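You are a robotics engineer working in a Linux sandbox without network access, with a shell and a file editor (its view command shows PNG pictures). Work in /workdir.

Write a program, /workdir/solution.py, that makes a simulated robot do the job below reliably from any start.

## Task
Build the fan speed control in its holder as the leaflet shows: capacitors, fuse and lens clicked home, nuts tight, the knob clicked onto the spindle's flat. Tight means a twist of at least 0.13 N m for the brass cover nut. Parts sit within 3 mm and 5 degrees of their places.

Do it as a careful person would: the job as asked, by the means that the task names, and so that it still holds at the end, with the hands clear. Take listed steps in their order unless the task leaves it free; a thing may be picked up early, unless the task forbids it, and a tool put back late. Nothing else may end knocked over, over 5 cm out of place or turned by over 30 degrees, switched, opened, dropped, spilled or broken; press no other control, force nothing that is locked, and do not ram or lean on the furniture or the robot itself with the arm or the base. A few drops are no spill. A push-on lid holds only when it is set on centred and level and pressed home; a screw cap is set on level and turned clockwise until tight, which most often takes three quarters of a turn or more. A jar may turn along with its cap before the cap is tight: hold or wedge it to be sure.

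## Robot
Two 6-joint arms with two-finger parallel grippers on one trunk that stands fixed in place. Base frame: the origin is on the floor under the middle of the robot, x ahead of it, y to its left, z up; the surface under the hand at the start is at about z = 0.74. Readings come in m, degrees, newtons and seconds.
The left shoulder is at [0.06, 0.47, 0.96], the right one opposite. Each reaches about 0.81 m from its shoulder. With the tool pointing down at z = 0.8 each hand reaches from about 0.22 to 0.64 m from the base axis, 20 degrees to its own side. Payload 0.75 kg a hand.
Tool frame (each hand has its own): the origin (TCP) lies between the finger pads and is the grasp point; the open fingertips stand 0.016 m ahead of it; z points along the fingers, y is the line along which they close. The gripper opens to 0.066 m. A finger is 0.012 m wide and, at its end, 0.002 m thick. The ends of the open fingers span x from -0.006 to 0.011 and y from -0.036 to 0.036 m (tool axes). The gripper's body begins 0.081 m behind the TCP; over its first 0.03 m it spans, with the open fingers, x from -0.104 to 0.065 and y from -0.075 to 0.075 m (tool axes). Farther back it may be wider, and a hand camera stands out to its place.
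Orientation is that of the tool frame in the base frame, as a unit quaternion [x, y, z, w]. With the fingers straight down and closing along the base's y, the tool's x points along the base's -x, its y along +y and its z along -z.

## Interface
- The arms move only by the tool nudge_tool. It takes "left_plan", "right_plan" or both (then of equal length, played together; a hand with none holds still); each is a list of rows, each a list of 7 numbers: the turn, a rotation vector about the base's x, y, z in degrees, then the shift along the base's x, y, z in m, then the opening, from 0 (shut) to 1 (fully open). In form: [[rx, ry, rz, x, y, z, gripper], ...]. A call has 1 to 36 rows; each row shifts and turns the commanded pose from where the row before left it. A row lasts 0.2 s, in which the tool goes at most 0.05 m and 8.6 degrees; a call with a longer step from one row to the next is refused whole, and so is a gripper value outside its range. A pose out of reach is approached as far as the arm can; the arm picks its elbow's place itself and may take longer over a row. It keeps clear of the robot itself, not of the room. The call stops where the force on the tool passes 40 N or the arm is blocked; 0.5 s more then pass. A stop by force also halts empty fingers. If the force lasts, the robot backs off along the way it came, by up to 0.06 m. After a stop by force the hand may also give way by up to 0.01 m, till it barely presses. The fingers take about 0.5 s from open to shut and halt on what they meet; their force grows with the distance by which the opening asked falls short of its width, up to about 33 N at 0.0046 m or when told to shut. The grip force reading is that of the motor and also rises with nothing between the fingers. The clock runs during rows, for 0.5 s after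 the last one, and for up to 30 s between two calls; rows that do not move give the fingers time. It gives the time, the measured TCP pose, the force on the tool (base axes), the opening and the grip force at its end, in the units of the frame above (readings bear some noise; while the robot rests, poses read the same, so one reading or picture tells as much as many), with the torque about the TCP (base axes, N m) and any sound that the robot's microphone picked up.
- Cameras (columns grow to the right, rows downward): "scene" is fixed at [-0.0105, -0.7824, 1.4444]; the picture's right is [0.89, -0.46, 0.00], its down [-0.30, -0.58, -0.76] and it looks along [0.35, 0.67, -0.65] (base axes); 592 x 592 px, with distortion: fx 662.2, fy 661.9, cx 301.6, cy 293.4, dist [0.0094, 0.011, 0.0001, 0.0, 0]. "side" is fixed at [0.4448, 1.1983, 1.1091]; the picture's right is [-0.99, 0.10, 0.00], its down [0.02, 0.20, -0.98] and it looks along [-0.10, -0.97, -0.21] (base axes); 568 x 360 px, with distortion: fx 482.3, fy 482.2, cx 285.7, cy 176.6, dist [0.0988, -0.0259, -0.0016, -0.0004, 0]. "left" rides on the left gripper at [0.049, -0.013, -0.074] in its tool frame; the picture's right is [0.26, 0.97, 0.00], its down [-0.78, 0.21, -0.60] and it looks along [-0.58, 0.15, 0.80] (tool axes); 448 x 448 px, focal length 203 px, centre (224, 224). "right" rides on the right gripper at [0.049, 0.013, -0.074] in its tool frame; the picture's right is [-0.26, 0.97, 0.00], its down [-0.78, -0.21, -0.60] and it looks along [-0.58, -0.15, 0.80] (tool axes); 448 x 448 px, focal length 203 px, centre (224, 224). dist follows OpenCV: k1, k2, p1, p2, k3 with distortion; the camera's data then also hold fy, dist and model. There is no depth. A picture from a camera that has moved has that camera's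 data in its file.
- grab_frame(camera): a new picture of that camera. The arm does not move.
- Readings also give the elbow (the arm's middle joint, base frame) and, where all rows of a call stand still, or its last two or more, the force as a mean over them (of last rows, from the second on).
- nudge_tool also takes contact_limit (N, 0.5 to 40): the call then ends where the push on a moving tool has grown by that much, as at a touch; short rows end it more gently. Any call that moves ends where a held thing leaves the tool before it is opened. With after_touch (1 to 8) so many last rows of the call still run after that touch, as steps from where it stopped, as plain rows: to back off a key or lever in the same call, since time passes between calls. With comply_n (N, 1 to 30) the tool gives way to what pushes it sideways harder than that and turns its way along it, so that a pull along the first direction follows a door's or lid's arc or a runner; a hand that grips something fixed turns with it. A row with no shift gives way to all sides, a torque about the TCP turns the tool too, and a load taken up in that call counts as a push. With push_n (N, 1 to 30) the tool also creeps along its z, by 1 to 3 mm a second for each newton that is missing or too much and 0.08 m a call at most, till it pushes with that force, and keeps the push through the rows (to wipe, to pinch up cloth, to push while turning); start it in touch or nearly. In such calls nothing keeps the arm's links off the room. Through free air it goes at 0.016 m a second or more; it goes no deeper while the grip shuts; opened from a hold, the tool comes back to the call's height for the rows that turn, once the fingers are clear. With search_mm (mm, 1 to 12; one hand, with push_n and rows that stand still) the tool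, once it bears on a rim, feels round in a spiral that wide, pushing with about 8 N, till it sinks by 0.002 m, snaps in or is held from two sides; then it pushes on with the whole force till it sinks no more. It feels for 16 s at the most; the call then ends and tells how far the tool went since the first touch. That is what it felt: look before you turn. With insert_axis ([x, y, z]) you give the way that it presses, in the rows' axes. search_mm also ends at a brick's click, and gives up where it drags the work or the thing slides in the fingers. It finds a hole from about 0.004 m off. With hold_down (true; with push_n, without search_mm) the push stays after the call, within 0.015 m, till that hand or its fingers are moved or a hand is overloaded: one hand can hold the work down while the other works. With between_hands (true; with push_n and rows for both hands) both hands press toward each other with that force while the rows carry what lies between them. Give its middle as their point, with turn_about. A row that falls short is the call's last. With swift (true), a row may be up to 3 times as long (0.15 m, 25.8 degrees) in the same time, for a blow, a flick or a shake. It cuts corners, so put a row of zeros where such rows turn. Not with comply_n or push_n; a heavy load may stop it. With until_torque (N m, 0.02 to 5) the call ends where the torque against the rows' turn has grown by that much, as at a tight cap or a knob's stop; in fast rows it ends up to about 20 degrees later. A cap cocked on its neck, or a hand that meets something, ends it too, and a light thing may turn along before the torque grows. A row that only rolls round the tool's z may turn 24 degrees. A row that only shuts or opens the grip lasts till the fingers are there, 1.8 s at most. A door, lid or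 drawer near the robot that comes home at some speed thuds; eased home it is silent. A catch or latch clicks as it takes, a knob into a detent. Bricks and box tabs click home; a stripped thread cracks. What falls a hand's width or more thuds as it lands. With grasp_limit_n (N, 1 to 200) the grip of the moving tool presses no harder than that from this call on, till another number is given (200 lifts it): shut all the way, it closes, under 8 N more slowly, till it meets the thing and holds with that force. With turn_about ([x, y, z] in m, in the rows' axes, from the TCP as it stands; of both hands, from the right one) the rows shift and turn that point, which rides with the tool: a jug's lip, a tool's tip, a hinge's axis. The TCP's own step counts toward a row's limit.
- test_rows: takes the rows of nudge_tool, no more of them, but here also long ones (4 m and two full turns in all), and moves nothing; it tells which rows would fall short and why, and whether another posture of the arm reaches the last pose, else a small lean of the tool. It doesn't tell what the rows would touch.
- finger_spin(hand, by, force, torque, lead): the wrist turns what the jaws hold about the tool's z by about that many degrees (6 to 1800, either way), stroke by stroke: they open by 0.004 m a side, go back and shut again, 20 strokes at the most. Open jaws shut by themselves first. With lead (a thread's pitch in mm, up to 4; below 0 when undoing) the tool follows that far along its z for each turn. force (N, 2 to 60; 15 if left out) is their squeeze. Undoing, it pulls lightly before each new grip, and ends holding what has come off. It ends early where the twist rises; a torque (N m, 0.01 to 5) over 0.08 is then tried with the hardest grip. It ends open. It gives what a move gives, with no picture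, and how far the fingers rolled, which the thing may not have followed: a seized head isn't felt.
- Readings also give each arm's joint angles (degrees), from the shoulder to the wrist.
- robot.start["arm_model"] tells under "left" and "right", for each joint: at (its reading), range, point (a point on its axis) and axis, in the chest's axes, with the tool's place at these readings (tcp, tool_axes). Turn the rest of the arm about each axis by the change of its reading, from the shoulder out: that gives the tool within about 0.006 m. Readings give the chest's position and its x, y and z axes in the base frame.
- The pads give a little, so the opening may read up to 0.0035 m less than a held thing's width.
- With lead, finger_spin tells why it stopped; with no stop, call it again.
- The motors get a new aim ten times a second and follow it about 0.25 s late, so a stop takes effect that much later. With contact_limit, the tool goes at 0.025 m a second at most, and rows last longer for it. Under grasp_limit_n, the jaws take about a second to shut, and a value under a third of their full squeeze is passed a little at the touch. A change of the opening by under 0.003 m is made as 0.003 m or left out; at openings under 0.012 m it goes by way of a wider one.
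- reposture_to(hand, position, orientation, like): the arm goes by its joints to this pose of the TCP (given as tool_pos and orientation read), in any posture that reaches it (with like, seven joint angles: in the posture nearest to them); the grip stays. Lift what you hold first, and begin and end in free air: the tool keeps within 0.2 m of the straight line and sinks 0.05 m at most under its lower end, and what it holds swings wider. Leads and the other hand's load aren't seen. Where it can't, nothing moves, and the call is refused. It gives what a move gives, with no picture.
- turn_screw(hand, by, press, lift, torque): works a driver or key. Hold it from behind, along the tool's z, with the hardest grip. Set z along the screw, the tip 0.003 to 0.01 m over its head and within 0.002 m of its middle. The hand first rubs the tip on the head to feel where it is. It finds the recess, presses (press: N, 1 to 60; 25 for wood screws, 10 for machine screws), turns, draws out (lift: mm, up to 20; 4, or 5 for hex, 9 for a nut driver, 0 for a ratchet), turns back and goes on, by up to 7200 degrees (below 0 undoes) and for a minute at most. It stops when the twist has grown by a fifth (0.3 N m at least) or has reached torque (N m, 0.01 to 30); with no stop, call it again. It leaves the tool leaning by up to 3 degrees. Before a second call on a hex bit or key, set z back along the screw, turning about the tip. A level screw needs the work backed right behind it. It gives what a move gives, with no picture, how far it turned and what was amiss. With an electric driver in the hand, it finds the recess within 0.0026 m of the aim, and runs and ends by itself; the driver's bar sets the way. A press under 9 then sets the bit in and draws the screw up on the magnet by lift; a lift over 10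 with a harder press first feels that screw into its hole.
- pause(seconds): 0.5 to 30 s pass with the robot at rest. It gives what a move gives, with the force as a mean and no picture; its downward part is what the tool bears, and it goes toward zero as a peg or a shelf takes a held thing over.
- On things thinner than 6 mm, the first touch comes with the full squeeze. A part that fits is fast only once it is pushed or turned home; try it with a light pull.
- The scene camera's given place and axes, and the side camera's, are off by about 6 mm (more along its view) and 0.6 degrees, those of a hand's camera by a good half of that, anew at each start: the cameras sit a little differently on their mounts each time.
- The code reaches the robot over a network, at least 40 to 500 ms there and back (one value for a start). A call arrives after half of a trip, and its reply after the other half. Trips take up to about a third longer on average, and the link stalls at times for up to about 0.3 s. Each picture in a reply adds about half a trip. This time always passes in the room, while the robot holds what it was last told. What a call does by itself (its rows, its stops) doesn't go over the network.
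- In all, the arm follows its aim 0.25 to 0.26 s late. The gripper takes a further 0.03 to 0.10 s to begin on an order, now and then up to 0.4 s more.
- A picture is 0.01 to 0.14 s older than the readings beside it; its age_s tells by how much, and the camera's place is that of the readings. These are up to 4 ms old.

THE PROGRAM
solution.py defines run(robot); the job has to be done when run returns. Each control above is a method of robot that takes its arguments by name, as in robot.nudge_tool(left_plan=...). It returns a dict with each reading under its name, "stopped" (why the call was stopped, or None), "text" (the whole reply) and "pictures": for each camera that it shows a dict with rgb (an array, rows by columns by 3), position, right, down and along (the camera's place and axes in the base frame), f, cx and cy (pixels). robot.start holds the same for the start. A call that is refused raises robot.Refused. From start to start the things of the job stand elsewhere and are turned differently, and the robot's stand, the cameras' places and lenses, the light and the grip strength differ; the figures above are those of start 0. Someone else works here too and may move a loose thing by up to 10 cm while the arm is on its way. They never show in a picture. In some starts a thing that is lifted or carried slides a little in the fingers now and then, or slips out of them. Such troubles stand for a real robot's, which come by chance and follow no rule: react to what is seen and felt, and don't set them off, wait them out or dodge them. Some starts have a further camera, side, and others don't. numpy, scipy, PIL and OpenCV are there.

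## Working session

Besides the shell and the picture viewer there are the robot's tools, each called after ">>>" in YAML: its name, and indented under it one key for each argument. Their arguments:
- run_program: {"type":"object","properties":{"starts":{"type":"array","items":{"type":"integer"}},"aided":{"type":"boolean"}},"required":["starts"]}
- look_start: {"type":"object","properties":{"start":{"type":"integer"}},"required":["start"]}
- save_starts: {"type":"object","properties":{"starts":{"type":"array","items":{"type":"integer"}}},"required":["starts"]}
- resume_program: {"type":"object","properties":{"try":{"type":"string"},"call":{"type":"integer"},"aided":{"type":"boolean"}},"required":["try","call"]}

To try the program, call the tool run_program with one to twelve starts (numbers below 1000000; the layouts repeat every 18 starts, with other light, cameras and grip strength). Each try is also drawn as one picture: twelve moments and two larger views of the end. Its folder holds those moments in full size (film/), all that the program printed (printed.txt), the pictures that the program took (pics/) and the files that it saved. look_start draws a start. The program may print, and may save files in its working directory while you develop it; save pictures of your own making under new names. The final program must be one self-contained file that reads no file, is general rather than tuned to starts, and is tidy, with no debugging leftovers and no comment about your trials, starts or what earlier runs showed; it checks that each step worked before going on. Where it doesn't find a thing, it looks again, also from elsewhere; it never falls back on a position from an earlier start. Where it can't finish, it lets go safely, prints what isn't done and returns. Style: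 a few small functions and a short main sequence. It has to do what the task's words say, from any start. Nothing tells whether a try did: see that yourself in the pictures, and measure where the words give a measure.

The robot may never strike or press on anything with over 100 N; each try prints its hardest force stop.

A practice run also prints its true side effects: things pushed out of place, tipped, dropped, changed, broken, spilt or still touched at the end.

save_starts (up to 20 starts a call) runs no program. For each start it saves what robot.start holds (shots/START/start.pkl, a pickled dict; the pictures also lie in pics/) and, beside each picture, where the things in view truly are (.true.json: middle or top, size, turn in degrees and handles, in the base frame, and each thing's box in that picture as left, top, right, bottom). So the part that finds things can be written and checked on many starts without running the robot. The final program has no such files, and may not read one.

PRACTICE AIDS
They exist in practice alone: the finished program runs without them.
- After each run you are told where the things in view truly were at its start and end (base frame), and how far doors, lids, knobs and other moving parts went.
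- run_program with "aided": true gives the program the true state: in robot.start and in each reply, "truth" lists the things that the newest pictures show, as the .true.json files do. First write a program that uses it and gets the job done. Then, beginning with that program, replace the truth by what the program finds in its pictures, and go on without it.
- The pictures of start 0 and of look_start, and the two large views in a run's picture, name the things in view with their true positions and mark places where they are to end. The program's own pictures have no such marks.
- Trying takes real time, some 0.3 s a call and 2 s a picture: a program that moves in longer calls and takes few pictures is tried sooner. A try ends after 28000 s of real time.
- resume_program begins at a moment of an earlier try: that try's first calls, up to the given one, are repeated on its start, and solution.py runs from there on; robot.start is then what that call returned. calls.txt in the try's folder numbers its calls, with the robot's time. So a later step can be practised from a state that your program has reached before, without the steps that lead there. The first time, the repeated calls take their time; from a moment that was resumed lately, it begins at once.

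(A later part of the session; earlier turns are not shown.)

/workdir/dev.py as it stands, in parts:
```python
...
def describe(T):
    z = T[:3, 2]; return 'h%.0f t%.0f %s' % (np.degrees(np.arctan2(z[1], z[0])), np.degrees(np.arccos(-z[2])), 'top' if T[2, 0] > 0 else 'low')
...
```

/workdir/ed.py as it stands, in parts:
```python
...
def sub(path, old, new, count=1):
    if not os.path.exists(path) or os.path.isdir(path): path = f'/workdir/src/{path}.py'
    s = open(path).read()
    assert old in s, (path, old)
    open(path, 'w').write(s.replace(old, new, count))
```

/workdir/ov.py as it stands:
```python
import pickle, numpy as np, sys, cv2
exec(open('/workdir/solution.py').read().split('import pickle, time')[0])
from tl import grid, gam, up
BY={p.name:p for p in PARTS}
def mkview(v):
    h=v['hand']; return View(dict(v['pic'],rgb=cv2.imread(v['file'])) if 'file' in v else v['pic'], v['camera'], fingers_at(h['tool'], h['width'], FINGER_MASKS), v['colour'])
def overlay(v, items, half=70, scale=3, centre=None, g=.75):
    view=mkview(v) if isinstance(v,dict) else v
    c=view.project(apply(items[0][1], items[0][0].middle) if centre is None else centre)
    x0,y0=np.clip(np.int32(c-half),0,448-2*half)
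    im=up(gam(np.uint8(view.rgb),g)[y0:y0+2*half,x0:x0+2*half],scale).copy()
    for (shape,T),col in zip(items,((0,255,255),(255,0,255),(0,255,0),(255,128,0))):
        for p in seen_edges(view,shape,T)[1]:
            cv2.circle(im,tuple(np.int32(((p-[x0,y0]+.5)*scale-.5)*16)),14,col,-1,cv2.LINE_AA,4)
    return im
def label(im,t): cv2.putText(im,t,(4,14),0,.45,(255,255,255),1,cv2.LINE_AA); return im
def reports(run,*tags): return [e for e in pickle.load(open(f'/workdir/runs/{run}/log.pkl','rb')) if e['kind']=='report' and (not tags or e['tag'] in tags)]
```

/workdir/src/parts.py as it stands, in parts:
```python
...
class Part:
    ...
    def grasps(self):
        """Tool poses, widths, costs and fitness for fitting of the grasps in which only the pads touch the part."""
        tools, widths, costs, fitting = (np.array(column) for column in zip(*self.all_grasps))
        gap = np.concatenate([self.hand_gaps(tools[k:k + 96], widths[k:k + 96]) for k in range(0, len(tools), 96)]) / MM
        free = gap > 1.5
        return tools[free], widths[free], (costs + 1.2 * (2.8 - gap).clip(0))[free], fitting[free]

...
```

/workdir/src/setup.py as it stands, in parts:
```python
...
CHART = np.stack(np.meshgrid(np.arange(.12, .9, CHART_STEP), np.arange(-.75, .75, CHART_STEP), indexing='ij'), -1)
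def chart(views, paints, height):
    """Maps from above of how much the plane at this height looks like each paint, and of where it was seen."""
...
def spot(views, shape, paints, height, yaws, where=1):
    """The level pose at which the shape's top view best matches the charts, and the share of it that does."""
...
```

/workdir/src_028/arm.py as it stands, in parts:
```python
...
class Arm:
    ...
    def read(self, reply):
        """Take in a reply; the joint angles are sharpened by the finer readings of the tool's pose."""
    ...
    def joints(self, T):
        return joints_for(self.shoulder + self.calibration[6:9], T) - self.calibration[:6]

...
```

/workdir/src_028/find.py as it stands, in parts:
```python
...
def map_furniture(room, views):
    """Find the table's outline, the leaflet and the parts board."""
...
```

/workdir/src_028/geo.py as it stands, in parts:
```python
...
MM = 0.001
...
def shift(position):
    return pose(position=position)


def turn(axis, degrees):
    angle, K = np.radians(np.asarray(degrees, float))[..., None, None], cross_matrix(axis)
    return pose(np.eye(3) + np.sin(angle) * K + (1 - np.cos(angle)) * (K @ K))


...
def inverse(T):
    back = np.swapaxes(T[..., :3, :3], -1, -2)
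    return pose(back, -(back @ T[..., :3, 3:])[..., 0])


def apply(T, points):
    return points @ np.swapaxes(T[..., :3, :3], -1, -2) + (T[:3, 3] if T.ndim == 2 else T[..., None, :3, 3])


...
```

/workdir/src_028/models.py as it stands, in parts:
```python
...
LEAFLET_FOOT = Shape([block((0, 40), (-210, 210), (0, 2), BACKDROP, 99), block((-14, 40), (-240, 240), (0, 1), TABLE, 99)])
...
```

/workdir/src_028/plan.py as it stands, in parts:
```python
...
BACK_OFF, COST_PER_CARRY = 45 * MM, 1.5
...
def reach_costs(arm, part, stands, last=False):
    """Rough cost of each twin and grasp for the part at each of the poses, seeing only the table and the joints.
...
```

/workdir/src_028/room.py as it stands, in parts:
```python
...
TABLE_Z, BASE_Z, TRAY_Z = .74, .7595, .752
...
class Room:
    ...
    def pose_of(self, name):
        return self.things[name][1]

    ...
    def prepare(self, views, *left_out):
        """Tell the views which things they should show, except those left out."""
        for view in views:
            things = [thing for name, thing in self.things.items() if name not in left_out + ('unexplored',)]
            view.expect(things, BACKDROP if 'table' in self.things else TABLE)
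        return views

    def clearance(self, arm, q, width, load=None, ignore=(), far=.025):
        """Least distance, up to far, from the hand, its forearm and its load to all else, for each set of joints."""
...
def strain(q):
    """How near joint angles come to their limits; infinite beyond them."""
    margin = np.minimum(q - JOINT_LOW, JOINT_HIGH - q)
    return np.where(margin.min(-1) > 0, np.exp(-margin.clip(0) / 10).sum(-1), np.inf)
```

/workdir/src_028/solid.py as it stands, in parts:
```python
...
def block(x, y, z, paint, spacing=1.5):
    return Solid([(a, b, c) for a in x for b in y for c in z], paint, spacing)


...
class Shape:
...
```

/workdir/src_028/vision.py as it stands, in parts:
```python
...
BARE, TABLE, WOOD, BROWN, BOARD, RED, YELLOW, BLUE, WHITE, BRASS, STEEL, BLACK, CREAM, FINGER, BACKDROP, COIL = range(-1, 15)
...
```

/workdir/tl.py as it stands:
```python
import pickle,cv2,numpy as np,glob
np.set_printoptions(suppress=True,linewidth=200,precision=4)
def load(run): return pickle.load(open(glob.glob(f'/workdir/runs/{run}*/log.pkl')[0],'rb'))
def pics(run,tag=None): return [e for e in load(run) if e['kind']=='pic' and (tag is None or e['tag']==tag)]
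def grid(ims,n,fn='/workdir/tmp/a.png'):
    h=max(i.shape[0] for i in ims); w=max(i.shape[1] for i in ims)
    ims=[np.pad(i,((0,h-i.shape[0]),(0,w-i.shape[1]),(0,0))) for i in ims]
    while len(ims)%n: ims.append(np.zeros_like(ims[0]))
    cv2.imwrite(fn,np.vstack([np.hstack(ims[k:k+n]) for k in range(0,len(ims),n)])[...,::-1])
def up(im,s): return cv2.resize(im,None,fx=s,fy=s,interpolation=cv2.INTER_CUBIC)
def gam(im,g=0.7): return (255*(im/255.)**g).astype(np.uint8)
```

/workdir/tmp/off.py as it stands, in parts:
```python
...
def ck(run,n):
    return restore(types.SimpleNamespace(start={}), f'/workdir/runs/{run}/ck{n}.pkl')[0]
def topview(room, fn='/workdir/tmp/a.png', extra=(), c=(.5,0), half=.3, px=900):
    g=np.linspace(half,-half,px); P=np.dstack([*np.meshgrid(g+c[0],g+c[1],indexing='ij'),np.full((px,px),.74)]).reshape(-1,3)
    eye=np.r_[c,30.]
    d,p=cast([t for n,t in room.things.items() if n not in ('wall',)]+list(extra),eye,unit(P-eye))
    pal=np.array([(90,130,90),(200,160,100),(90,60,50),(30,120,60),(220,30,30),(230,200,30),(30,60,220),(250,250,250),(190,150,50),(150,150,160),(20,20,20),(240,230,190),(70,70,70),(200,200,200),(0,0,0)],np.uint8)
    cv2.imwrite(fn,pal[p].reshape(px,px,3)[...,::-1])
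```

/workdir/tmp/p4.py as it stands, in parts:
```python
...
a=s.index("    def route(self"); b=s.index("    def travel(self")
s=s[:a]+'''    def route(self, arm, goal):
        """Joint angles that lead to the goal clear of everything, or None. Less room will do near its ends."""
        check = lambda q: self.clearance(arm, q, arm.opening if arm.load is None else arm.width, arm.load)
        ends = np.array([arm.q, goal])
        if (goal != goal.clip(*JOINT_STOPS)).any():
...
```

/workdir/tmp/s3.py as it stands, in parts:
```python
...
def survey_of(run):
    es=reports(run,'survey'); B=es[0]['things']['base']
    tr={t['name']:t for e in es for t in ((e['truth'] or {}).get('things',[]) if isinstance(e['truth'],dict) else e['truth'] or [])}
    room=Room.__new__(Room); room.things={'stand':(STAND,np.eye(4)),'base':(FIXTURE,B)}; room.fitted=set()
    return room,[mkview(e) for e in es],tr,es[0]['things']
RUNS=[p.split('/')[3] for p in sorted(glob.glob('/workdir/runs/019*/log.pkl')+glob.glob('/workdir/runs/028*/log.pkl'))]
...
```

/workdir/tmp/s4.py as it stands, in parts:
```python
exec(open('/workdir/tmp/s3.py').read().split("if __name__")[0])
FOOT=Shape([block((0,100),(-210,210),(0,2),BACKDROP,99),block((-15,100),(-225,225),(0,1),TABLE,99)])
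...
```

```bash
cd /workdir && cp -r src src_031 && cat ed.py && cat tmp/s3.py && cat src/setup.py
```

```text
import os
def sub(path, old, new, count=1):
    if not os.path.exists(path) or os.path.isdir(path): path = f'/workdir/src/{path}.py'
    s = open(path).read()
    assert old in s, (path, old)
    open(path, 'w').write(s.replace(old, new, count))
exec(open('/workdir/tmp/off.py').read())
from ov import mkview, overlay, reports, label
import glob
def survey_of(run):
    es=reports(run,'survey'); B=es[0]['things']['base']
    tr={t['name']:t for e in es for t in ((e['truth'] or {}).get('things',[]) if isinstance(e['truth'],dict) else e['truth'] or [])}
    room=Room.__new__(Room); room.things={'stand':(STAND,np.eye(4)),'base':(FIXTURE,B)}; room.fitted=set()
    return room,[mkview(e) for e in es],tr,es[0]['things']
RUNS=[p.split('/')[3] for p in sorted(glob.glob('/workdir/runs/019*/log.pkl')+glob.glob('/workdir/runs/028*/log.pkl'))]
if __name__=='__main__':
    tiles=[]
    for run in RUNS:
        room,views,tr,th=survey_of(run)
        l=tr['speed control leaflet']['centre']; b=tr['speed control base']['centre']
        print(run,np.round(np.subtract(l,b)[:2],3),tr['speed control leaflet']['yaw'],'est',np.round((th['leaflet']-th['base'])[:2,3],3))
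        if run in('028_start37','028_start48','019_start14','028_start45'):
            room.prepare(views,'leaflet','wall')
            c=chart(views,(BACKDROP,TABLE),TABLE_Z)
            tiles.append(np.uint8(255*np.dstack([c[...,0],c[...,1],.5*c[...,2]]).clip(0,1))[::-1,::-1])
    cv2.imwrite('tmp/a.png',up(np.vstack([np.hstack(tiles[:2]),np.hstack(tiles[2:])]),1)[...,::-1])


# ---------------------------------------------------------------- getting to know the hands and the table

CHART_STEP = 3 * MM
CHART = np.stack(np.meshgrid(np.arange(.12, .9, CHART_STEP), np.arange(-.75, .75, CHART_STEP), indexing='ij'), -1)


def chart(views, paints, height):
    """Maps from above of how much the plane at this height looks like each paint, and of where it was seen."""
    points = np.dstack([CHART, np.full(CHART.shape[:2], height)])
    total = 0
    for view in views:
        pixels = view.project(points)
        layers = np.dstack([sample(view.likeness(paint), pixels) for paint in paints] + [np.ones(pixels.shape[:2])])
        weight = (.3 / np.linalg.norm(points - view.camera[:3, 3], axis=2)) ** 3 * view.inside(pixels)
        total = total + layers * (sample(view.unexplained(paints[0]), pixels) * weight)[..., None]
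    return np.float32(total / np.maximum(total[..., -1:], .4))


def spot(views, shape, paints, height, yaws, where=1):
    """The level pose at which the shape's top view best matches the charts, and the share of it that does."""
    maps = chart(views, paints, height) * np.atleast_3d(where)
    half = int(np.linalg.norm((shape.high - shape.low)[:2]) / 2 / CHART_STEP) + 6
    grid = np.dstack([*np.mgrid[-half:half + 1, -half:half + 1] * CHART_STEP, np.full((2 * half + 1,) * 2, -50.)])
    middle = shift(shape.middle * [1, 1, 0])
    top = cast([(shape, inverse(middle))], 50 * Z, unit(grid.reshape(-1, 3)))[1].reshape(grid.shape[:2])
    masks = np.float32([top == paint for paint in paints])
    stamps = np.dstack([mask - (cv2.dilate(mask, np.ones((9, 9))) - mask) * .7 for mask in masks])
    maps = np.pad(np.float32(maps[..., :-1] - .15 * maps[..., -1:]), ((half, half), (half, half), (0, 0)))
    best = (-np.inf,)
    for yaw in yaws:
        turned = cv2.warpAffine(stamps, cv2.getRotationMatrix2D((half, half), float(yaw), 1), top.shape)
        scores = cv2.matchTemplate(maps, turned, cv2.TM_CCORR)
        best = max(best, (scores.max(), yaw, np.unravel_index(scores.argmax(), scores.shape)))
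    return shift(np.r_[CHART[best[2]], height]) @ turn(Z, best[1]) @ inverse(middle), best[0] / masks.sum()


def find_mount(arm, views):
    """Fit the camera's place on the hand to the fingers' edges in (view, opening) pairs."""
    tool, eye = arm.tool, (arm.tool @ arm.mount)[:3, :3]
    blades = []
    for view, width in views:
        view.camera, view.hiders = tool @ arm.mount, []
        blades.append(Shape([Solid(finger.solids[0].corners / MM + side * width / 2 / MM * Y, FINGER)
                             for finger, side in zip(FINGERS, (-1, 1))]))
    fits = [refine([view for view, _ in views], blades, shift(depth * MM * eye[:, 2]) @ tool, spread(8, .25),
                   (16, 11, 7, 4, 3, 2, 1.5), tool) for depth in (-8, 0, 8)]
    best = max(fits, key=lambda fit: fit.share)
    arm.mount = inverse(best.pose) @ tool @ arm.mount
    return best.share


def sight_base(room, arm, base_spread, yaws):
    """Look at the base and, if it shows well, improve the arm's calibration with it."""
    view = arm.look()
    guess, match = spot([view], FIXTURE, (BROWN, BOARD, WOOD), BASE_Z, yaws)
    T, information, share, _ = refine([view], FIXTURE, guess, spread(15, 4), (12, 9, 6, 4, 3, 2, 1.5, 1.5))
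    report('sight', arm.side, match, share, view=view, T=T)
    if match < .2 or share < .4:
        return False
    trust = np.linalg.inv(np.linalg.inv(information + spread(15, 4)) + np.linalg.inv(spread(.4, .15)))
    arm.sightings.append((arm.q, inverse(view.camera) @ T, trust))
    base = arm.recalibrate(room.pose_of('base') if 'base' in room.things else guess, base_spread)
    room.things['base'] = (FIXTURE, base)
    return True


def lookouts(arm, target, distance, headings, tilts, flips, row=-.45):
    """Tool poses from which the camera has the target at this distance, in the free part of its picture."""
    heading, tilt, flip = np.array(list(product(headings, tilts, flips)), float).T
    return hand_pose(target, heading, tilt, flip) @ shift(-apply(arm.mount, distance * unit(np.array([0, row, 1]))))


def first_look(room, arm):
    """Find the base and the camera's place on the hand, from well above the table."""
    for x, y, tilt in ((.3, .02, 15), (.38, .02, 25), (.28, .15, 5), (.33, -.1, 20), (.4, .2, 20)):
        room.travel(arm, arm.joints(hand_pose([x, y * arm.sign, 1.], 0, tilt)))
        if not arm.sightings:
            views = []
            for width in (.03, FULL_WIDTH):
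                arm.grip(width)
                views.append((arm.look(), arm.width))
            share = find_mount(arm, views)
            for view, _ in views: report('mount', arm.side, share, step_between(MOUNT0[arm.side], arm.mount) * 1e3, view=view, mount=MOUNT0[arm.side])
        if sight_base(room, arm, .05 if arm is room.arms[0] else 0, range(-180, 180, 6)):
            return
    raise Setback('the base is not to be seen')


def calibrate(room, arm):
    """Look at the base from postures that differ as much as they can."""
    base = room.pose_of('base')
    yaw = np.degrees(np.arctan2(base[1, 0], base[0, 0]))
    poses = np.concatenate([lookouts(arm, base[:3, 3], distance, range(-90, 91, 15), (10, 25, 40, 55), (0, 180), -.55)
                            for distance in (.2, .25)])
    q = arm.joints(poses)
    q = q[(strain(q) < .6) & (poses[:, 2, 3] > .85)]
    q = q[room.clearance(arm, q, FULL_WIDTH) > 18 * MM]
    tour = [arm.q]
    for _ in range(8):
        gaps = np.linalg.norm((q[:, None] - tour) * [2, 1, 1, 1, 1.5, .4], axis=2).min(1)
        tour.append(q[gaps.argmax()])
    for goal in sorted(tour[1:], key=lambda q: abs(q[5] - arm.q[5])):
        room.travel(arm, goal)
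        sight_base(room, arm, .05 if arm is room.arms[0] else 0, yaw + np.arange(-8, 9, 4))


def look_at(room, arm, target, distance, unlike=(), row=-.45, wish=-2 * Z):
    """A picture of the target, or None if it is out of reach. The line of sight differs from those of the unlike
    views, and is near the wish: the nearer, the longer that is."""
    poses = lookouts(arm, target, distance, range(-180, 180, 15), range(0, 56, 9), (0, 180), row)
    q = arm.joints(poses)
    sights = unit(target - (poses @ arm.mount)[:, :3, 3])
    cost = strain(q) - sights @ wish + np.abs(q - arm.q).max(1) / 250
    for view in unlike:
        cost += 3 * np.exp(-(np.linalg.norm(sights - unit(target - view.camera[:3, 3]), axis=1) / .45) ** 2)
    for k in np.argsort(cost)[:60]:
        if np.isfinite(cost[k]) and room.clearance(arm, q[k], arm.opening, arm.load)[0] > 10 * MM:
            room.take_turn(arm)
            if room.route(arm, q[k]) is not None:
                room.travel(arm, q[k])
                return arm.look()
    return None


def survey(room, arm):
    """Pictures of the arm's half of the table."""
    views = []
    for k, across in enumerate((.02, .17, .32, .47)):
        for ahead in (-.11, .05)[::(-1) ** k]:
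            view = look_at(room, arm, room.pose_of('base')[:3, 3] + [ahead, across * arm.sign, 0], .22)
            views += [view] if view else []
    return views


def get_to_know(room):
    """Calibrate both arms on the base, and find the furniture and the parts."""
    views = []
    with room.careful():
        for arm in room.arms:
            room.take_turn(arm)
            first_look(room, arm)
            room.things['leaflet'] = (ANY_LEAFLET, room.pose_of('base') @ shift([.08, 0, TABLE_Z - BASE_Z]))
            calibrate(room, arm)
            report('calibration', arm.side, len(arm.sightings), arm.calibration * np.r_[[1] * 6, [1e3] * 6, [57] * 3], cal=arm.calibration, mount=arm.mount, base=room.pose_of('base'))
            views += survey(room, arm)
    del room.things['leaflet']
    map_furniture(room, views)
    for part in sorted(PARTS, key=lambda part: -np.prod(np.sort(np.ptp(part.shape.solids[0].corners, axis=0))[1:])):
        find_among(room, views, part)
    for view in views: report('survey', view=view)
    return True
```

```bash
cd /workdir && cat dev.py && cat tmp/off.py && cat tmp/t3.py && ./w 028_start43 | tail -60
```

```text
import pickle, time, traceback, re, os
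np.set_printoptions(suppress=True, linewidth=200, precision=2)
LOG = []
QUIET = {'sight', 'survey', 'close', 'mount'}
NV = [0]
def _vd(view):
    if not hasattr(view, 'file'):
        NV[0] += 1; view.file = os.path.abspath('v%d.png' % NV[0]); cv2.imwrite(view.file, view.picture['rgb'], [cv2.IMWRITE_PNG_COMPRESSION, 1])
    return dict(pic={k: v for k, v in view.picture.items() if k != 'rgb'}, file=view.file, camera=view.camera, colour=view.table_colour, hand=view.hand, truth=view.truth)
class Abort(Exception): pass
COUNT = {}
def report(*words, view=None, views=None, part=None, **data):
    if words[0] not in QUIET: print('%5.0f' % CLOCK[0], *[round(float(w), 2) if isinstance(w, (float, np.floating)) else w for w in words], flush=True)
    if words[0] in ('SETBACK', 'carry', 'aside'):
        key = (words[0], len(ROOM[0].fitted)); COUNT[key] = COUNT.get(key, 0) + 1
        if COUNT[key] > (7 if words[0] == 'carry' else 3) or CLOCK[0] > 6000: raise Abort(key)
    if view is not None or data or views or words[0] == 'SETBACK':
        entry = dict(kind='report', new=1, tag=words[0], words=words, t=CLOCK[0], **data)
        if view is not None: entry.update(_vd(view))
        if views: entry.update(views=[_vd(v) for v in views])
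        if ROOM: entry.update(things={n: T for n, (s, T) in ROOM[0].things.items()})
        if part: entry.update(part=part.name)
        LOG.append(entry)
CLOCK, TRUTH, ROOM, REPLY = [0.], [None], [], [None]
MOUNT0 = {}
_View_init, _look, _read, _Arm_init, _Room_init = View.__init__, Arm.look, Arm.read, Arm.__init__, Room.__init__
def _vi(self, picture, *a):
    _View_init(self, picture, *a); self.picture = picture
View.__init__ = _vi
def _ri(self, robot):
    _Room_init(self, robot); ROOM[:] = [self]
Room.__init__ = _ri
_KEYS = set()
class _Spy:
    def __init__(s, robot): s._r = robot
    def __getattr__(s, n):
        f = getattr(s._r, n)
        if not callable(f) or isinstance(f, type): return f
        def g(**k):
            r = f(**k); NCALL[0] += 1; CLOCK[0] = r.get('clock', CLOCK[0]) or CLOCK[0]; TRUTH[0] = r.get('truth') or TRUTH[0]; REPLY[0] = r
            for key in set(r) - _KEYS:
                if len(_KEYS) > 15 and not re.search('mean force|joints allow|taken|heard', key): print('   new key', key, str(r[key])[:200] if key not in ('truth', 'pictures') else '')
            _KEYS.update(r)
            heard = [l for l in r['text'].split('\n') if re.search('sound|heard|click|thud|crack', l.lower())]
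            if heard: print('%5.0f' % CLOCK[0], 'SOUND', heard)
            if r.get('stopped'): print('%5.0f' % CLOCK[0], 'STOPPED', r['stopped'])
            return r
        return g
def _ai(self, robot, side):
    _Arm_init(self, _Spy(robot), side); MOUNT0[side] = self.mount; TRUTH[0] = robot.start.get('truth')
Arm.__init__ = _ai
def _lk(self):
    v = _look(self); v.hand = dict(side=self.side, tool=self.tool, width=self.width, q=self.q); v.truth = TRUTH[0]; return v
Arm.look = _lk
def _rd(self, reply):
    _read(self, reply)
    if hasattr(self, 'mount'): LOG.append(dict(kind='move', h=self.side, q=self.q, aim=self.aim, T=self.tool, F=self.force, M=self.torque, w=self.width, t=CLOCK[0]))
Arm.read = _rd
_command = Arm.command
def _cm(self, aims, **o):
    _command(self, aims, **o); LOG[-1].update(aim=self.aim, sent=True, load=self.load is not None)
Arm.command = _cm
def dump(): pickle.dump(LOG, open('log.pkl', 'wb'))
def truth(name, tr=None):
    tr = tr or TRUTH[0] or []; tr = tr['things'] if isinstance(tr, dict) else tr
    return [t for t in tr if name in t['name']]
def describe(T):
    z = T[:3, 2]; return 'h%.0f t%.0f %s' % (np.degrees(np.arctan2(z[1], z[0])), np.degrees(np.arccos(-z[2])), 'top' if T[2, 0] > 0 else 'low')
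def mmdeg(step): return step * np.repeat([1e3, 57.3], 3)

NCALL = [0]
def checkpoint(room, *tag):
    shapes = {n: s.corners for n, (s, T) in room.things.items() if n == 'table'}
    arms = [{k: v for k, v in vars(a).items() if k not in ('robot', 'load')} for a in room.arms]
    loads = [a.load and ([p.name for p in PARTS if p.shape is a.load[0]][0], a.load[1]) for a in room.arms]
    extra = {k: v for k, v in vars(room).items() if k not in ('arms', 'things')}
    pickle.dump(dict(n=NCALL[0], clock=CLOCK[0], poses={n: T for n, (s, T) in room.things.items()}, shapes=shapes, arms=arms, loads=loads, extra=extra, tag=tag), open(f'ck{NCALL[0]}.pkl', 'wb'))
    print('%5.0f' % CLOCK[0], 'CK', NCALL[0], *tag, flush=True)
def restore(robot, path):
    d = pickle.load(open(path, 'rb')); room = Room.__new__(Room); ROOM[:] = [room]
    shapes = dict(base=FIXTURE, tray=TRAY, leaflet=LEAFLET, wall=WALL, stand=STAND, table=Shape([Solid(d['shapes']['table'] / MM, TABLE, 999)]), **{p.name: p.shape for p in PARTS})
    room.things = {n: (shapes[n], T) for n, T in d['poses'].items()}; room.screwed = set(); room.failed_grasps = {p.name: [] for p in PARTS}; vars(room).update(d['extra']); room.arms = []; room.screwed = room.screwed if isinstance(room.screwed, dict) else {n: 2300 for n in room.screwed}
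    for state, load in zip(d['arms'], d['loads']):
        a = Arm.__new__(Arm); vars(a).update(state); a.robot = _Spy(robot); a.load = load and (shapes[load[0]], load[1]); room.arms.append(a)
    NCALL[0], CLOCK[0] = d['n'], d['clock']
    return room, d['tag']
def resumed(robot):
    """The checkpoint that fits the clock of a resumed try."""
    import glob
    clock = robot.start.get('clock') or 0
    if clock < 1: return None
    for path in sorted(glob.glob('/workdir/runs/*/ck*.pkl'), reverse=True):
        d = pickle.load(open(path, 'rb'))
        if abs(d['clock'] - clock) < 1.5 and d['shapes'] and all(np.abs(np.abs(np.array(robot.start[a['side'] + '_joint angles'])[[0, 1, 3, 4, 5, 6]]) - np.abs(a['q'])).max() < 1.5 for a in d['arms']):
            print('resumed', path); return restore(robot, path)
    raise SystemExit('no checkpoint at %s' % clock)
TN={'blue capacitor':'blue film','yellow capacitor':'yellow film','red capacitor':'red film','contact disc':'disc','cover':'cream','near nut':'nut','far nut':'nut'}
def truth_of(part, T):
    t = min(truth(TN.get(part.name, part.name)), key=lambda t: np.linalg.norm(t['centre'] - T[:3, 3]), default=None)
    return t and (t['centre'], t['yaw'], t['tilt'])
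_run, _Room = run, Room
def run(robot):
    global Room, get_to_know
    t0 = time.time(); got = resumed(robot)
    if got: Room, get_to_know = (lambda robot: got[0]), (lambda room: True)
    try: _run(robot)
    except Abort as a: print('ABORT', a)
    except Exception: traceback.print_exc(file=__import__('sys').stdout)
    finally:
        dump(); print('real', time.time() - t0, 'cpu', time.process_time())
    print(' ' * 2500)
import sys, types
src=open('/workdir/solution.py').read()
exec(src)
from tl import grid, gam, up
BY={p.name:p for p in PARTS}
def ck(run,n):
    return restore(types.SimpleNamespace(start={}), f'/workdir/runs/{run}/ck{n}.pkl')[0]
def topview(room, fn='/workdir/tmp/a.png', extra=(), c=(.5,0), half=.3, px=900):
    g=np.linspace(half,-half,px); P=np.dstack([*np.meshgrid(g+c[0],g+c[1],indexing='ij'),np.full((px,px),.74)]).reshape(-1,3)
    eye=np.r_[c,30.]
    d,p=cast([t for n,t in room.things.items() if n not in ('wall',)]+list(extra),eye,unit(P-eye))
    pal=np.array([(90,130,90),(200,160,100),(90,60,50),(30,120,60),(220,30,30),(230,200,30),(30,60,220),(250,250,250),(190,150,50),(150,150,160),(20,20,20),(240,230,190),(70,70,70),(200,200,200),(0,0,0)],np.uint8)
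    cv2.imwrite(fn,pal[p].reshape(px,px,3)[...,::-1])
exec(open('tmp/off.py').read())
import glob, time, json
def report(*a, **k): pass
KEY={'blue capacitor':'blue film','yellow capacitor':'yellow film','red capacitor':'red film','fuse':'fuse','contact disc':'disc','spindle':'spindle','spring':'spring','cover':'cream','near nut':'nut','far nut':'nut','lens':'lens','knob':'knob'}
class Fake:
    def __init__(s,k): s.start=pickle.load(open(f'/workdir/shots/{k}/start.pkl','rb'))
def layout(k,rng):
    room=Room(Fake(k)); tr=json.load(open(f'/workdir/shots/{k%18}/pics/000_scene.true.json'))['things']
    get=lambda n:[t for t in tr if n in t['name']]
    b=get('control base')[0]['centre']; room.things['base']=(FIXTURE,shift([*b[:2],BASE_Z]))
    l=get('leaflet')
    if l: l=l[0]['centre']; room.things['leaflet']=(LEAFLET,shift([l[0]-.062,l[1],.74]))
    room.things['wall']=(WALL,shift([b[0]+.09,0,.74]))
    t=get('board')[0]; room.things['tray']=(TRAY,shift([*t['centre'][:2],TRAY_Z])@turn(Z,t['yaw']+90))
    g=CHART; room.inland=np.minimum(g[...,0]-b[0]+.17,np.minimum(g[...,1]-b[1]+.55,.55-g[...,1]))
    for p in PARTS:
        ts=get(KEY[p.name])
        if len(ts)<=(p.name=='far nut'): continue
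        t=ts[p.name=='far nut']
        z=.752 if t['foot_top_z'][0]>.749 else .74
        rest=p.rests[0] if (t['tilt']>60)==(p.rests[0][2,2]<.5) or len(p.rests)==1 else p.rests[1]
        yaw=t['yaw']+90+180*rng.integers(2) if p.name=='cover' else rng.uniform(0,360)
        c=np.r_[t['centre'][:2],z]
        for n in range(300):
            T=p.resting(turn(Z,yaw)@rest,c+np.r_[rng.normal(size=2)*n*1e-4,0])
            if min(sh.distance(apply(inverse(U)@T,p.shape.skin_points)).min() for sh,U in room.things.values())>-2e-4: break
        room.things[p.name]=(p.shape,T)
    return room
def go(room, arm, T):
    q=arm.joints(T); ok=room.route(arm,q) is not None; arm.q=q; return '' if ok else ' NOROUTE'
def simulate(room):
    B=room.pose_of('base'); print(B[:2,3])
    for a in room.arms: a.q=a.joints(hand_pose([.26,.42*a.sign,1.02],-15*a.sign))
    for p in PARTS:
        if p.name in room.things:
            t=time.time(); out=[]
            for n in range(5):
                riders=lying_on(room,p); q=p
                c=None if riders else next_carry(room,p,B@p.place)
                if c is None:
                    for q in riders or [p,*loose_beside(room,p,.025)]:
                        c=any_carry(room,q)
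                        if c: break
                    else: out.append('FAIL'); break
                    out.append('ASIDE '+q.name)
                a=c.arm; a.opening=max(c.opening,.045); r=go(room,a,c.pick@shift(-BACK_OFF*Z))
                a.q=a.joints(shift(lift_for(q)*Z)@c.pick); a.load=(q.shape,inverse(c.grasp)); a.width=c.width; del room.things[q.name]
                try: target=c.target if c.target is not None else free_stop(room,a,q)
                except Setback: out.append('NOSTOP'); a.load=None; break
                r+=go(room,a,shift((q.entry+.0245 if c.last else .025)*Z)@target@c.grasp)
                if c.last and n<1 and '-s' in sys.argv:
                    try: free_stop(room,a,q)
                    except Setback: r+=' nostop'
                a.load=None; a.q=a.joints(target@c.grasp@shift(-BACK_OFF*Z))
                out.append(f'{c.arm.side[0]} w{c.width*1e3:.0f}+{(c.opening-c.width)*1e3:.0f} [{describe(c.pick)}]>[{describe(target@c.grasp)}]'+(' q12=%.0f,%.0f lean%.1f'%(*c.arm.joints(target@c.grasp)[1:3],np.degrees(np.arccos(min(abs(target[2,2]),1)))) if c.last else '')+r)
                room.things[q.name]=(q.shape,target)
                if c.last: break
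            else: out.append('FAIL')
            room.things[p.name]=(p.shape,B@p.place)
            if p in NUTS:
                try: out+=['sweep %s %d %s q2=%.0f'%(a.side[0],len(tools)*5,describe(tools[0]),a.joints(tools)[:,2].min()) for a,tools in (sweep_for(room,p,.004,30),sweep_for(room,p,.0165,10))]
                except Setback: out.append('FAIL sweep')
            print(p.name[:8].ljust(8),'%.1fs'%(time.time()-t),' | '.join(out),flush=True)
        room.things[p.name]=(p.shape,B@p.place); room.fitted.add(p.name)
for arg in sys.argv[1:]:
    if arg[0]=='-': continue
    print('==',arg,end=' ')
    if '_' in arg:
        n=[l.split()[2] for l in open(f'runs/{arg}/printed.txt') if 'CK' in l and 'known' in l][0]
        simulate(ck(arg,n))
    else: simulate(layout(int(arg),np.random.default_rng(int(arg))))
 838 carry yellow capacitor left 20.9 h-15 t38 top h-90 t52 low False
 858 approach yellow capacitor 0.77 [-0.18 -0.35 -0.06 -0.01 0. 0.19]
 867 gripped 19.8 20.9
 869 load yellow capacitor 1 [0.7 0.8 0.81] [ 0.29 0.02 0.13 -0.1 -0. 0.01]
 890 put [ 1.23 -0.52 0.38 -0.36 -0.08 0.1 ]
 909 inspect yellow capacitor 3 0.63 0.42
 909 carry yellow capacitor left 11.4 h-0 t53 low h-90 t38 top True
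 917 approach yellow capacitor 0.72 [-0.31 0.53 -0.16 -0.01 -0.01 2.29]
 932 gripped 10.9 11.4
 935 load yellow capacitor 1 [0.5 0.57 0.63] [0.46 0.22 0.24 0.1 0. 0.11]
 944 load yellow capacitor 1 [0.49 0.65 0.66] [-0.46 -0.1 -0.24 0.12 0. -0.02]
 955 load yellow capacitor 0 [0.51 0.53 0.54] [-0. -0. -0. 0. 0. -0.]
 960 peck [0. 0.] [ 1.22 -2.94 7.25 -1.21 -0.81 0.39] [ 3.7 -1.6 4.7]
 966 peck [-0. 0.] [-0.59 -0.62 6.59 -0.28 -0.65 -0.15] [-5.8 2.9 6. ]
 967 press 8 4.38 [-6.3 2.9 10.7]
 969 SOUND ['heard: snap']
 969 press 15 1.08 [ 5.7 -2.7 15.5]
 975 CK 356 done yellow capacitor
 997 inspect red capacitor 3 0.73 0.79
 997 carry red capacitor right 17.7 h-12 t1 low h105 t0 low False
 1007 approach red capacitor 0.76 [ 0.12 0.14 0.08 -0. 0. 0.51]
 1026 gripped 17.0 17.7
 1028 load red capacitor 1 [0.51 0.61 0.69] [-0.15 0.35 -0.08 -0.09 0. 0.27]
 1043 put [-0.3 0.99 0.67 0.73 0.21 0.22]
 1057 inspect red capacitor 3 0.7 0.86
 1057 carry red capacitor left 25.7 h-74 t38 low h-0 t52 top True
 1072 approach red capacitor 0.82 [ 0.18 0.16 -0.07 -0.02 -0.01 0.27]
 1082 gripped 24.8 25.7
 1084 load red capacitor 1 [0.51 0.67 0.69] [-0.41 -0. -0.21 -0.02 0. 0.1 ]
 1094 load red capacitor 0 [0.68 0.69 0.69] [-0. 0. -0. 0. 0. -0.]
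 1105 load red capacitor 0 [0.68 0.71 0.71] [-0. -0. -0. 0. 0. -0.]
 1110 peck [0. 0.] [ 0.81 -1.8 6.44 -0.26 -0.29 -0.16] [-7.4 6.3 8.8]
 1116 peck [-0. 0.] [ 0.72 -0.51 6.34 -0.34 -0.24 0.08] [-5.8 4.9 8.5]
 1118 press 8 5.87 [-1.9 0.8 10.6]
 1120 press 15 5.58 [-3.9 3. 18.9]
 1127 peck [ 0. -0.] [ 0.72 1.04 6.62 -0.1 -0.2 -0.12] [-6.3 8.4 7.9]
 1129 press 8 4.61 [-2.8 2.5 10.2]
 1131 SOUND ['heard: snap']
 1131 press 15 1.26 [ 1. -2.7 12.4]
 1136 CK 415 done red capacitor
 1163 inspect fuse 3 0.67 0.5
Setback: no hand gets at the fuse.
 1163 SETBACK no hand gets at the fuse
 1163 CK 422 setback
 1184 inspect fuse 3 0.38 0.52
 1199 find fuse [(0.69, 0.86)]
 1218 inspect fuse 3 0.64 0.57
Setback: no hand gets at the fuse.
 1218 SETBACK no hand gets at the fuse
 1218 CK 442 setback
 1240 inspect fuse 3 0.59 0.53
Setback: no hand gets at the fuse.
 1240 SETBACK no hand gets at the fuse
 1240 CK 448 setback
 1262 inspect fuse 3 0.65 0.57
Setback: no hand gets at the fuse.
 1262 SETBACK no hand gets at the fuse
ABORT ('SETBACK', 3)
real 1670.1662001609802 cpu 244.581345203
 
```

```bash
cd /workdir && cat > tmp/e1.py <<'E'
from ed import sub
sub('models', "LEAFLET_FOOT = Shape([block((0, 40), (-210, 210), (0, 2), BACKDROP, 99), block((-14, 40), (-240, 240), (0, 1), TABLE, 99)])",
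 "LEAFLET_FOOT = Shape([block((0, 100), (-210, 210), (0, 2), BACKDROP, 99), block((-15, 100), (-225, 225), (0, 1), TABLE, 99)])")
sub('find', """    behind = np.abs((CHART - base[:2, 3]) @ base[:2, 0] - .13) < .09
    guess, _ = spot(room.prepare(views, 'leaflet', 'wall'), LEAFLET_FOOT, (BACKDROP, TABLE), TABLE_Z, yaw + np.arange(-8, 9), behind)
""", """    ahead, across = np.moveaxis((CHART - base[:2, 3]) @ base[:2, :2], -1, 0)
    guess, _ = spot(room.prepare(views), LEAFLET_FOOT, (TABLE,), TABLE_Z, yaw + np.arange(-8, 9), (ahead > .03) & (np.abs(across) < .38))
""")
E
./py tmp/e1.py; ./mk dev.py; cat > tmp/s5.py <<'E'
exec(open('/workdir/tmp/s3.py').read().split("if __name__")[0])
for run in RUNS:
    room,views,tr,th=survey_of(run); base=th['base']
    l=tr['speed control leaflet']['centre']; b=tr['speed control base']['centre']
    map_furniture(room,views)
    true=np.subtract(l,b)[:2]-[.06,0]
    t=[v for k,v in tr.items() if 'board' in k][0]
    print(run,'leaflet err',np.round(1e3*((room.pose_of('leaflet')-base)[:2,3]-true)),'tray err',np.round(1e3*((room.pose_of('tray')-base)[:2,3]-np.subtract(t['centre'],b)[:2])), flush=True)
E
./py tmp/s5.py
```

```text
2167 solution.py
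019_start1 leaflet err [1. 1.] tray err [ 1. -1.]
019_start10 leaflet err [1. 0.] tray err [-1.  1.]
019_start11 leaflet err [ 1. -3.] tray err [1. 0.]
019_start13 leaflet err [1. 2.] tray err [ 3. -0.]
019_start14 leaflet err [ 2. -2.] tray err [-6.  1.]
019_start15 leaflet err [ 1. -2.] tray err [1. 0.]
019_start17 leaflet err [ 1. -3.] tray err [-6.  1.]
019_start2 leaflet err [1. 1.] tray err [ 4. -0.]
019_start5 leaflet err [ 0. -2.] tray err [-7.  1.]
019_start6 leaflet err [1. 3.] tray err [ 6. -0.]
019_start7 leaflet err [1. 0.] tray err [-1. -0.]
019_start9 leaflet err [0. 0.] tray err [-0. -0.]
028_start36 leaflet err [ 0. -3.] tray err [-1. -1.]
028_start37 leaflet err [0. 1.] tray err [0. 0.]
028_start39 leaflet err [   1. -144.] tray err [2. 1.]
028_start40 leaflet err [0. 1.] tray err [-0.  0.]
028_start43 leaflet err [4. 2.] tray err [-1. -0.]
028_start44 leaflet err [ 1. -2.] tray err [-3.  1.]
028_start45 leaflet err [ 0. -0.] tray err [-0. -0.]
028_start46 leaflet err [1. 0.] tray err [-2.  1.]
028_start48 leaflet err [ 2. -1.] tray err [-0.  1.]
028_start49 leaflet err [0. 2.] tray err [ 3. -0.]
028_start51 leaflet err [ 1. -1.] tray err [ 2. -1.]
028_start52 leaflet err [1. 1.] tray err [-0. -0.]
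```

```bash
cd /workdir && cat > tmp/f1.py <<'E'
exec(open('/workdir/tmp/off.py').read())
from ov import mkview, overlay, reports, label
room=ck('028_start43',448)
p=BY['fuse']; T=room.pose_of('fuse'); print(T.round(3)); print(room.pose_of('leaflet').round(3), room.pose_of('tray').round(3), room.pose_of('base').round(3))
topview(room,'/workdir/tmp/b.png',c=(.58,-.1),half=.16,px=600)
es=[e for e in reports('028_start43','inspect') if e.get('part')=='fuse']
tiles=[]
for e in es[-1:]:
    for v in e['views']:
        view=mkview(v); tiles.append(overlay(view,[(p.shape,e['T'])]) if 0 else cv2.imread(v['file'])[...,::-1])
im=np.hstack(tiles+[cv2.resize(cv2.imread('tmp/b.png'),(448,448))])
cv2.imwrite('tmp/a.png',np.vstack([im[:,:896],im[:,896:]]))
E
./py tmp/f1.py; cat ov.py
```

```text
[[ 0.669  0.61   0.426  0.624]
 [ 0.545 -0.011 -0.839 -0.13 ]
 [-0.506  0.793 -0.34   0.757]
 [ 0.     0.     0.     1.   ]]
[[ 0.999  0.039 -0.     0.669]
 [-0.039  0.999 -0.001  0.044]
 [ 0.     0.001  1.     0.74 ]
 [ 0.     0.     0.     1.   ]] [[ 1.     0.007  0.005  0.546]
 [-0.007  1.    -0.002 -0.24 ]
 [-0.005  0.002  1.     0.751]
 [ 0.     0.     0.     1.   ]] [[ 1.     0.002  0.     0.572]
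 [-0.002  1.     0.     0.025]
 [ 0.     0.     1.     0.76 ]
 [ 0.     0.     0.     1.   ]]
import pickle, numpy as np, sys, cv2
exec(open('/workdir/solution.py').read().split('import pickle, time')[0])
from tl import grid, gam, up
BY={p.name:p for p in PARTS}
def mkview(v):
    h=v['hand']; return View(dict(v['pic'],rgb=cv2.imread(v['file'])) if 'file' in v else v['pic'], v['camera'], fingers_at(h['tool'], h['width'], FINGER_MASKS), v['colour'])
def overlay(v, items, half=70, scale=3, centre=None, g=.75):
    view=mkview(v) if isinstance(v,dict) else v
    c=view.project(apply(items[0][1], items[0][0].middle) if centre is None else centre)
    x0,y0=np.clip(np.int32(c-half),0,448-2*half)
    im=up(gam(np.uint8(view.rgb),g)[y0:y0+2*half,x0:x0+2*half],scale).copy()
    for (shape,T),col in zip(items,((0,255,255),(255,0,255),(0,255,0),(255,128,0))):
        for p in seen_edges(view,shape,T)[1]:
            cv2.circle(im,tuple(np.int32(((p-[x0,y0]+.5)*scale-.5)*16)),14,col,-1,cv2.LINE_AA,4)
    return im
def label(im,t): cv2.putText(im,t,(4,14),0,.45,(255,255,255),1,cv2.LINE_AA); return im
def reports(run,*tags): return [e for e in pickle.load(open(f'/workdir/runs/{run}/log.pkl','rb')) if e['kind']=='report' and (not tags or e['tag'] in tags)]
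```

```bash
cd /workdir && cat > tmp/s6.py <<'E'
exec(open('/workdir/tmp/s3.py').read().split("if __name__")[0])
tiles=[]
for run in ['028_start39','028_start37']:
    room,views,tr,th=survey_of(run); base=th['base']
    l=tr['speed control leaflet']['centre']; b=tr['speed control base']['centre']
    true=np.subtract(l,b)[:2]-[.06,0]; print(true)
    yaw=np.degrees(np.arctan2(base[1,0],base[0,0]))
    ahead, across = np.moveaxis((CHART - base[:2, 3]) @ base[:2, :2], -1, 0)
    room.prepare(views)
    for w in (.34,.38,.45,9):
        g,m=spot(views,LEAFLET_FOOT,(TABLE,),TABLE_Z,yaw+np.arange(-8,9),(ahead>.03)&(np.abs(across)<w))
        print(w,np.round(1e3*((g-base)[:2,3]-true)),m)
    c=chart(views,(BACKDROP,TABLE),TABLE_Z)
    tiles.append(np.uint8(255*np.dstack([c[...,0],c[...,1],.5*c[...,2]]).clip(0,1))[::-1,::-1])
cv2.imwrite('tmp/b.png',up(np.vstack(tiles),2)[...,::-1])
E
./py tmp/s6.py
```

```text
[ 0.09  -0.007]
0.34 [   1. -105.] 0.35441136
0.38 [   1. -147.] 0.3606549
0.45 [1. 0.] 0.32326132
9 [1. 0.] 0.3232613
[0.096 0.   ]
0.34 [1. 1.] 0.340478
0.38 [1. 1.] 0.340478
0.45 [1. 1.] 0.34047803
9 [1. 1.] 0.34047803
```

View /workdir/tmp/a.png

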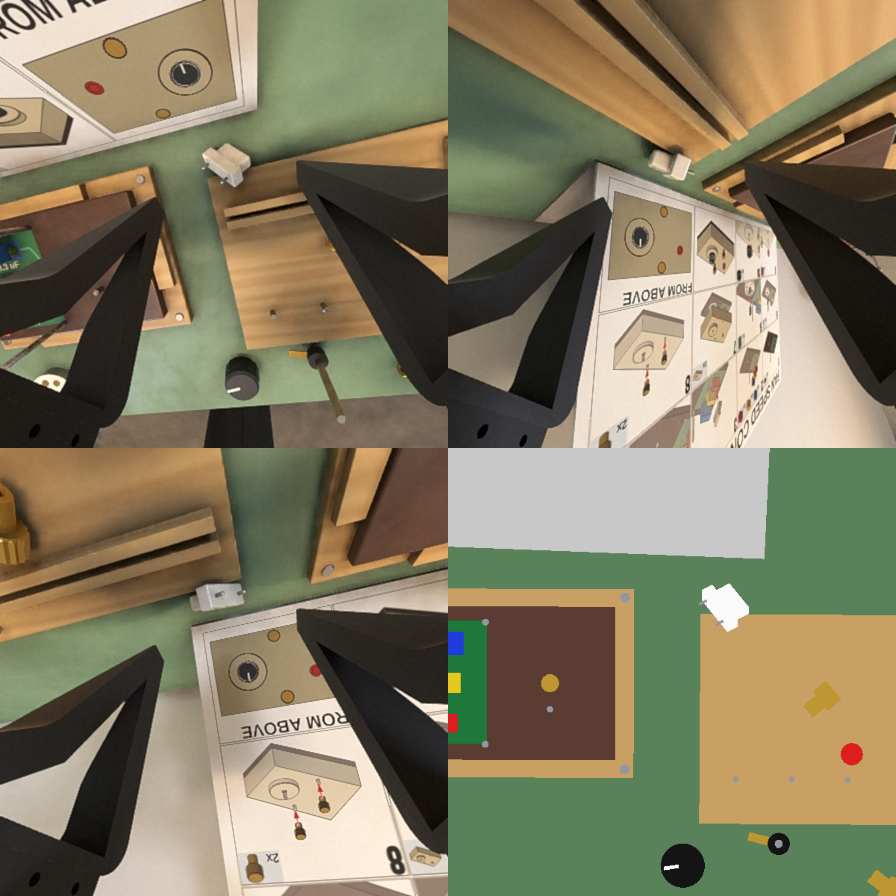

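View /workdir/tmp/b.png

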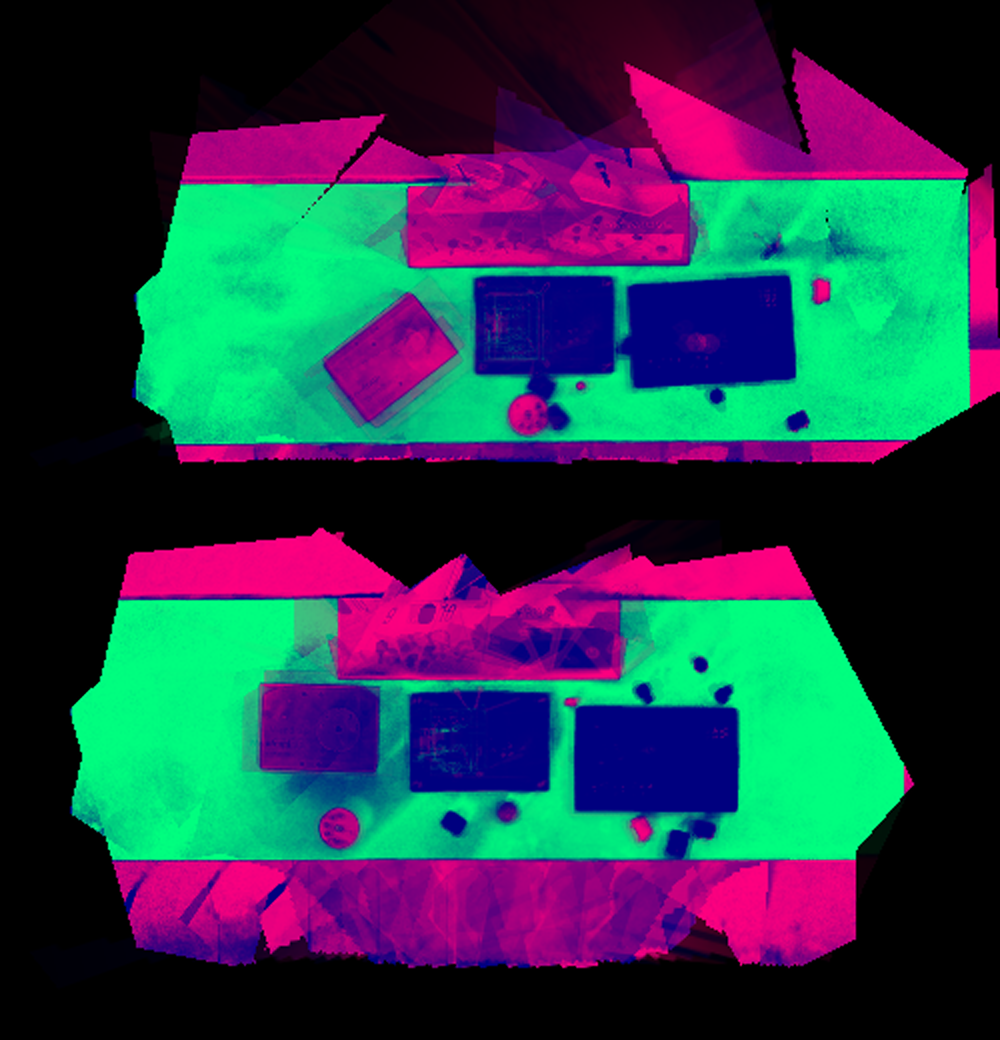

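```bash
cd /workdir && cat > tmp/e1.py <<'E'
from ed import sub
sub('find', """    ahead, across = np.moveaxis((CHART - base[:2, 3]) @ base[:2, :2], -1, 0)
    guess, _ = spot(room.prepare(views), LEAFLET_FOOT, (TABLE,), TABLE_Z, yaw + np.arange(-8, 9), (ahead > .03) & (np.abs(across) < .38))
""", """    ahead, across = np.moveaxis((CHART - base[:2, 3]) @ base[:2, :2], -1, 0)
    behind = (ahead > .03) * np.exp(-(across / .7) ** 2)
    guess, _ = spot(room.prepare(views), LEAFLET_FOOT, (TABLE,), TABLE_Z, yaw + np.arange(-8, 9), behind)
""")
E
./py tmp/e1.py; ./mk dev.py; ./py tmp/s5.py | awk '{printf "%s %s %s %s | ", $1,$4,$5,$6}'; echo
cat > tmp/f2.py <<'E'
exec(open('/workdir/tmp/off.py').read())
room=ck('028_start43',448)
part=BY['fuse']
now, yaws = room.pose_of(part.name), np.array([0, 12, -12, 24, -24])
middle, (grasps, widths) = shift(apply(now, part.shape.middle)), part.grasps[:2]
stands = middle @ turn(Z, yaws) @ inverse(middle) @ now
costs = np.array([reach_costs(arm, part, stands) for arm in room.arms])
print(np.isfinite(costs).sum((1,2,3)))
out=[]
for a, s, t, g in np.argwhere(np.isfinite(costs)):
    tool = stands[s] @ part.twins[t] @ grasps[g]; arm=room.arms[a]
    q = arm.joints(np.array([tool @ shift(-share * BACK_OFF * Z) for share in (0, .2, .5, 1)]+ [shift(share * .035 * Z) @ tool for share in (.3, .6, 1)]))
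    gaps={n:room.clearance(arm,q,widths[g]+.007+abs(yaws[s])/6*MM,ignore=[m for m in room.things if m!=n],far=.008).min()*1e3 for n in ('tray','base','leaflet','none')}
    out.append((min(gaps.values()),a,yaws[s],widths[g]*1e3,describe(tool),np.isfinite(strain(q)).all(),q[0].round(),{k:round(v,1) for k,v in gaps.items()}))
for o in sorted(out,key=lambda o:-o[0])[:25]: print(*o)
E
./py tmp/f2.py
```

```text
2168 solution.py
019_start1 [1. 1.] tray | 019_start10 [1. 0.] tray | 019_start11 [ 1. -3.] | 019_start13 [1. 2.] tray | 019_start14 [ 2. -2.] | 019_start15 [ 1. -2.] | 019_start17 [ 1. -3.] | 019_start2 [1. 1.] tray | 019_start5 [ 0. -2.] | 019_start6 [1. 3.] tray | 019_start7 [1. 0.] tray | 019_start9 [0. 0.] tray | 028_start36 [ 0. -3.] | 028_start37 [0. 1.] tray | 028_start39 [0. 1.] tray | 028_start40 [0. 1.] tray | 028_start43 [4. 2.] tray | 028_start44 [ 1. -2.] | 028_start45 [ 0. -0.] | 028_start46 [1. 0.] tray | 028_start48 [ 2. -1.] | 028_start49 [0. 2.] tray | 028_start51 [ 1. -1.] | 028_start52 [1. 1.] tray | 
[0 0]
```

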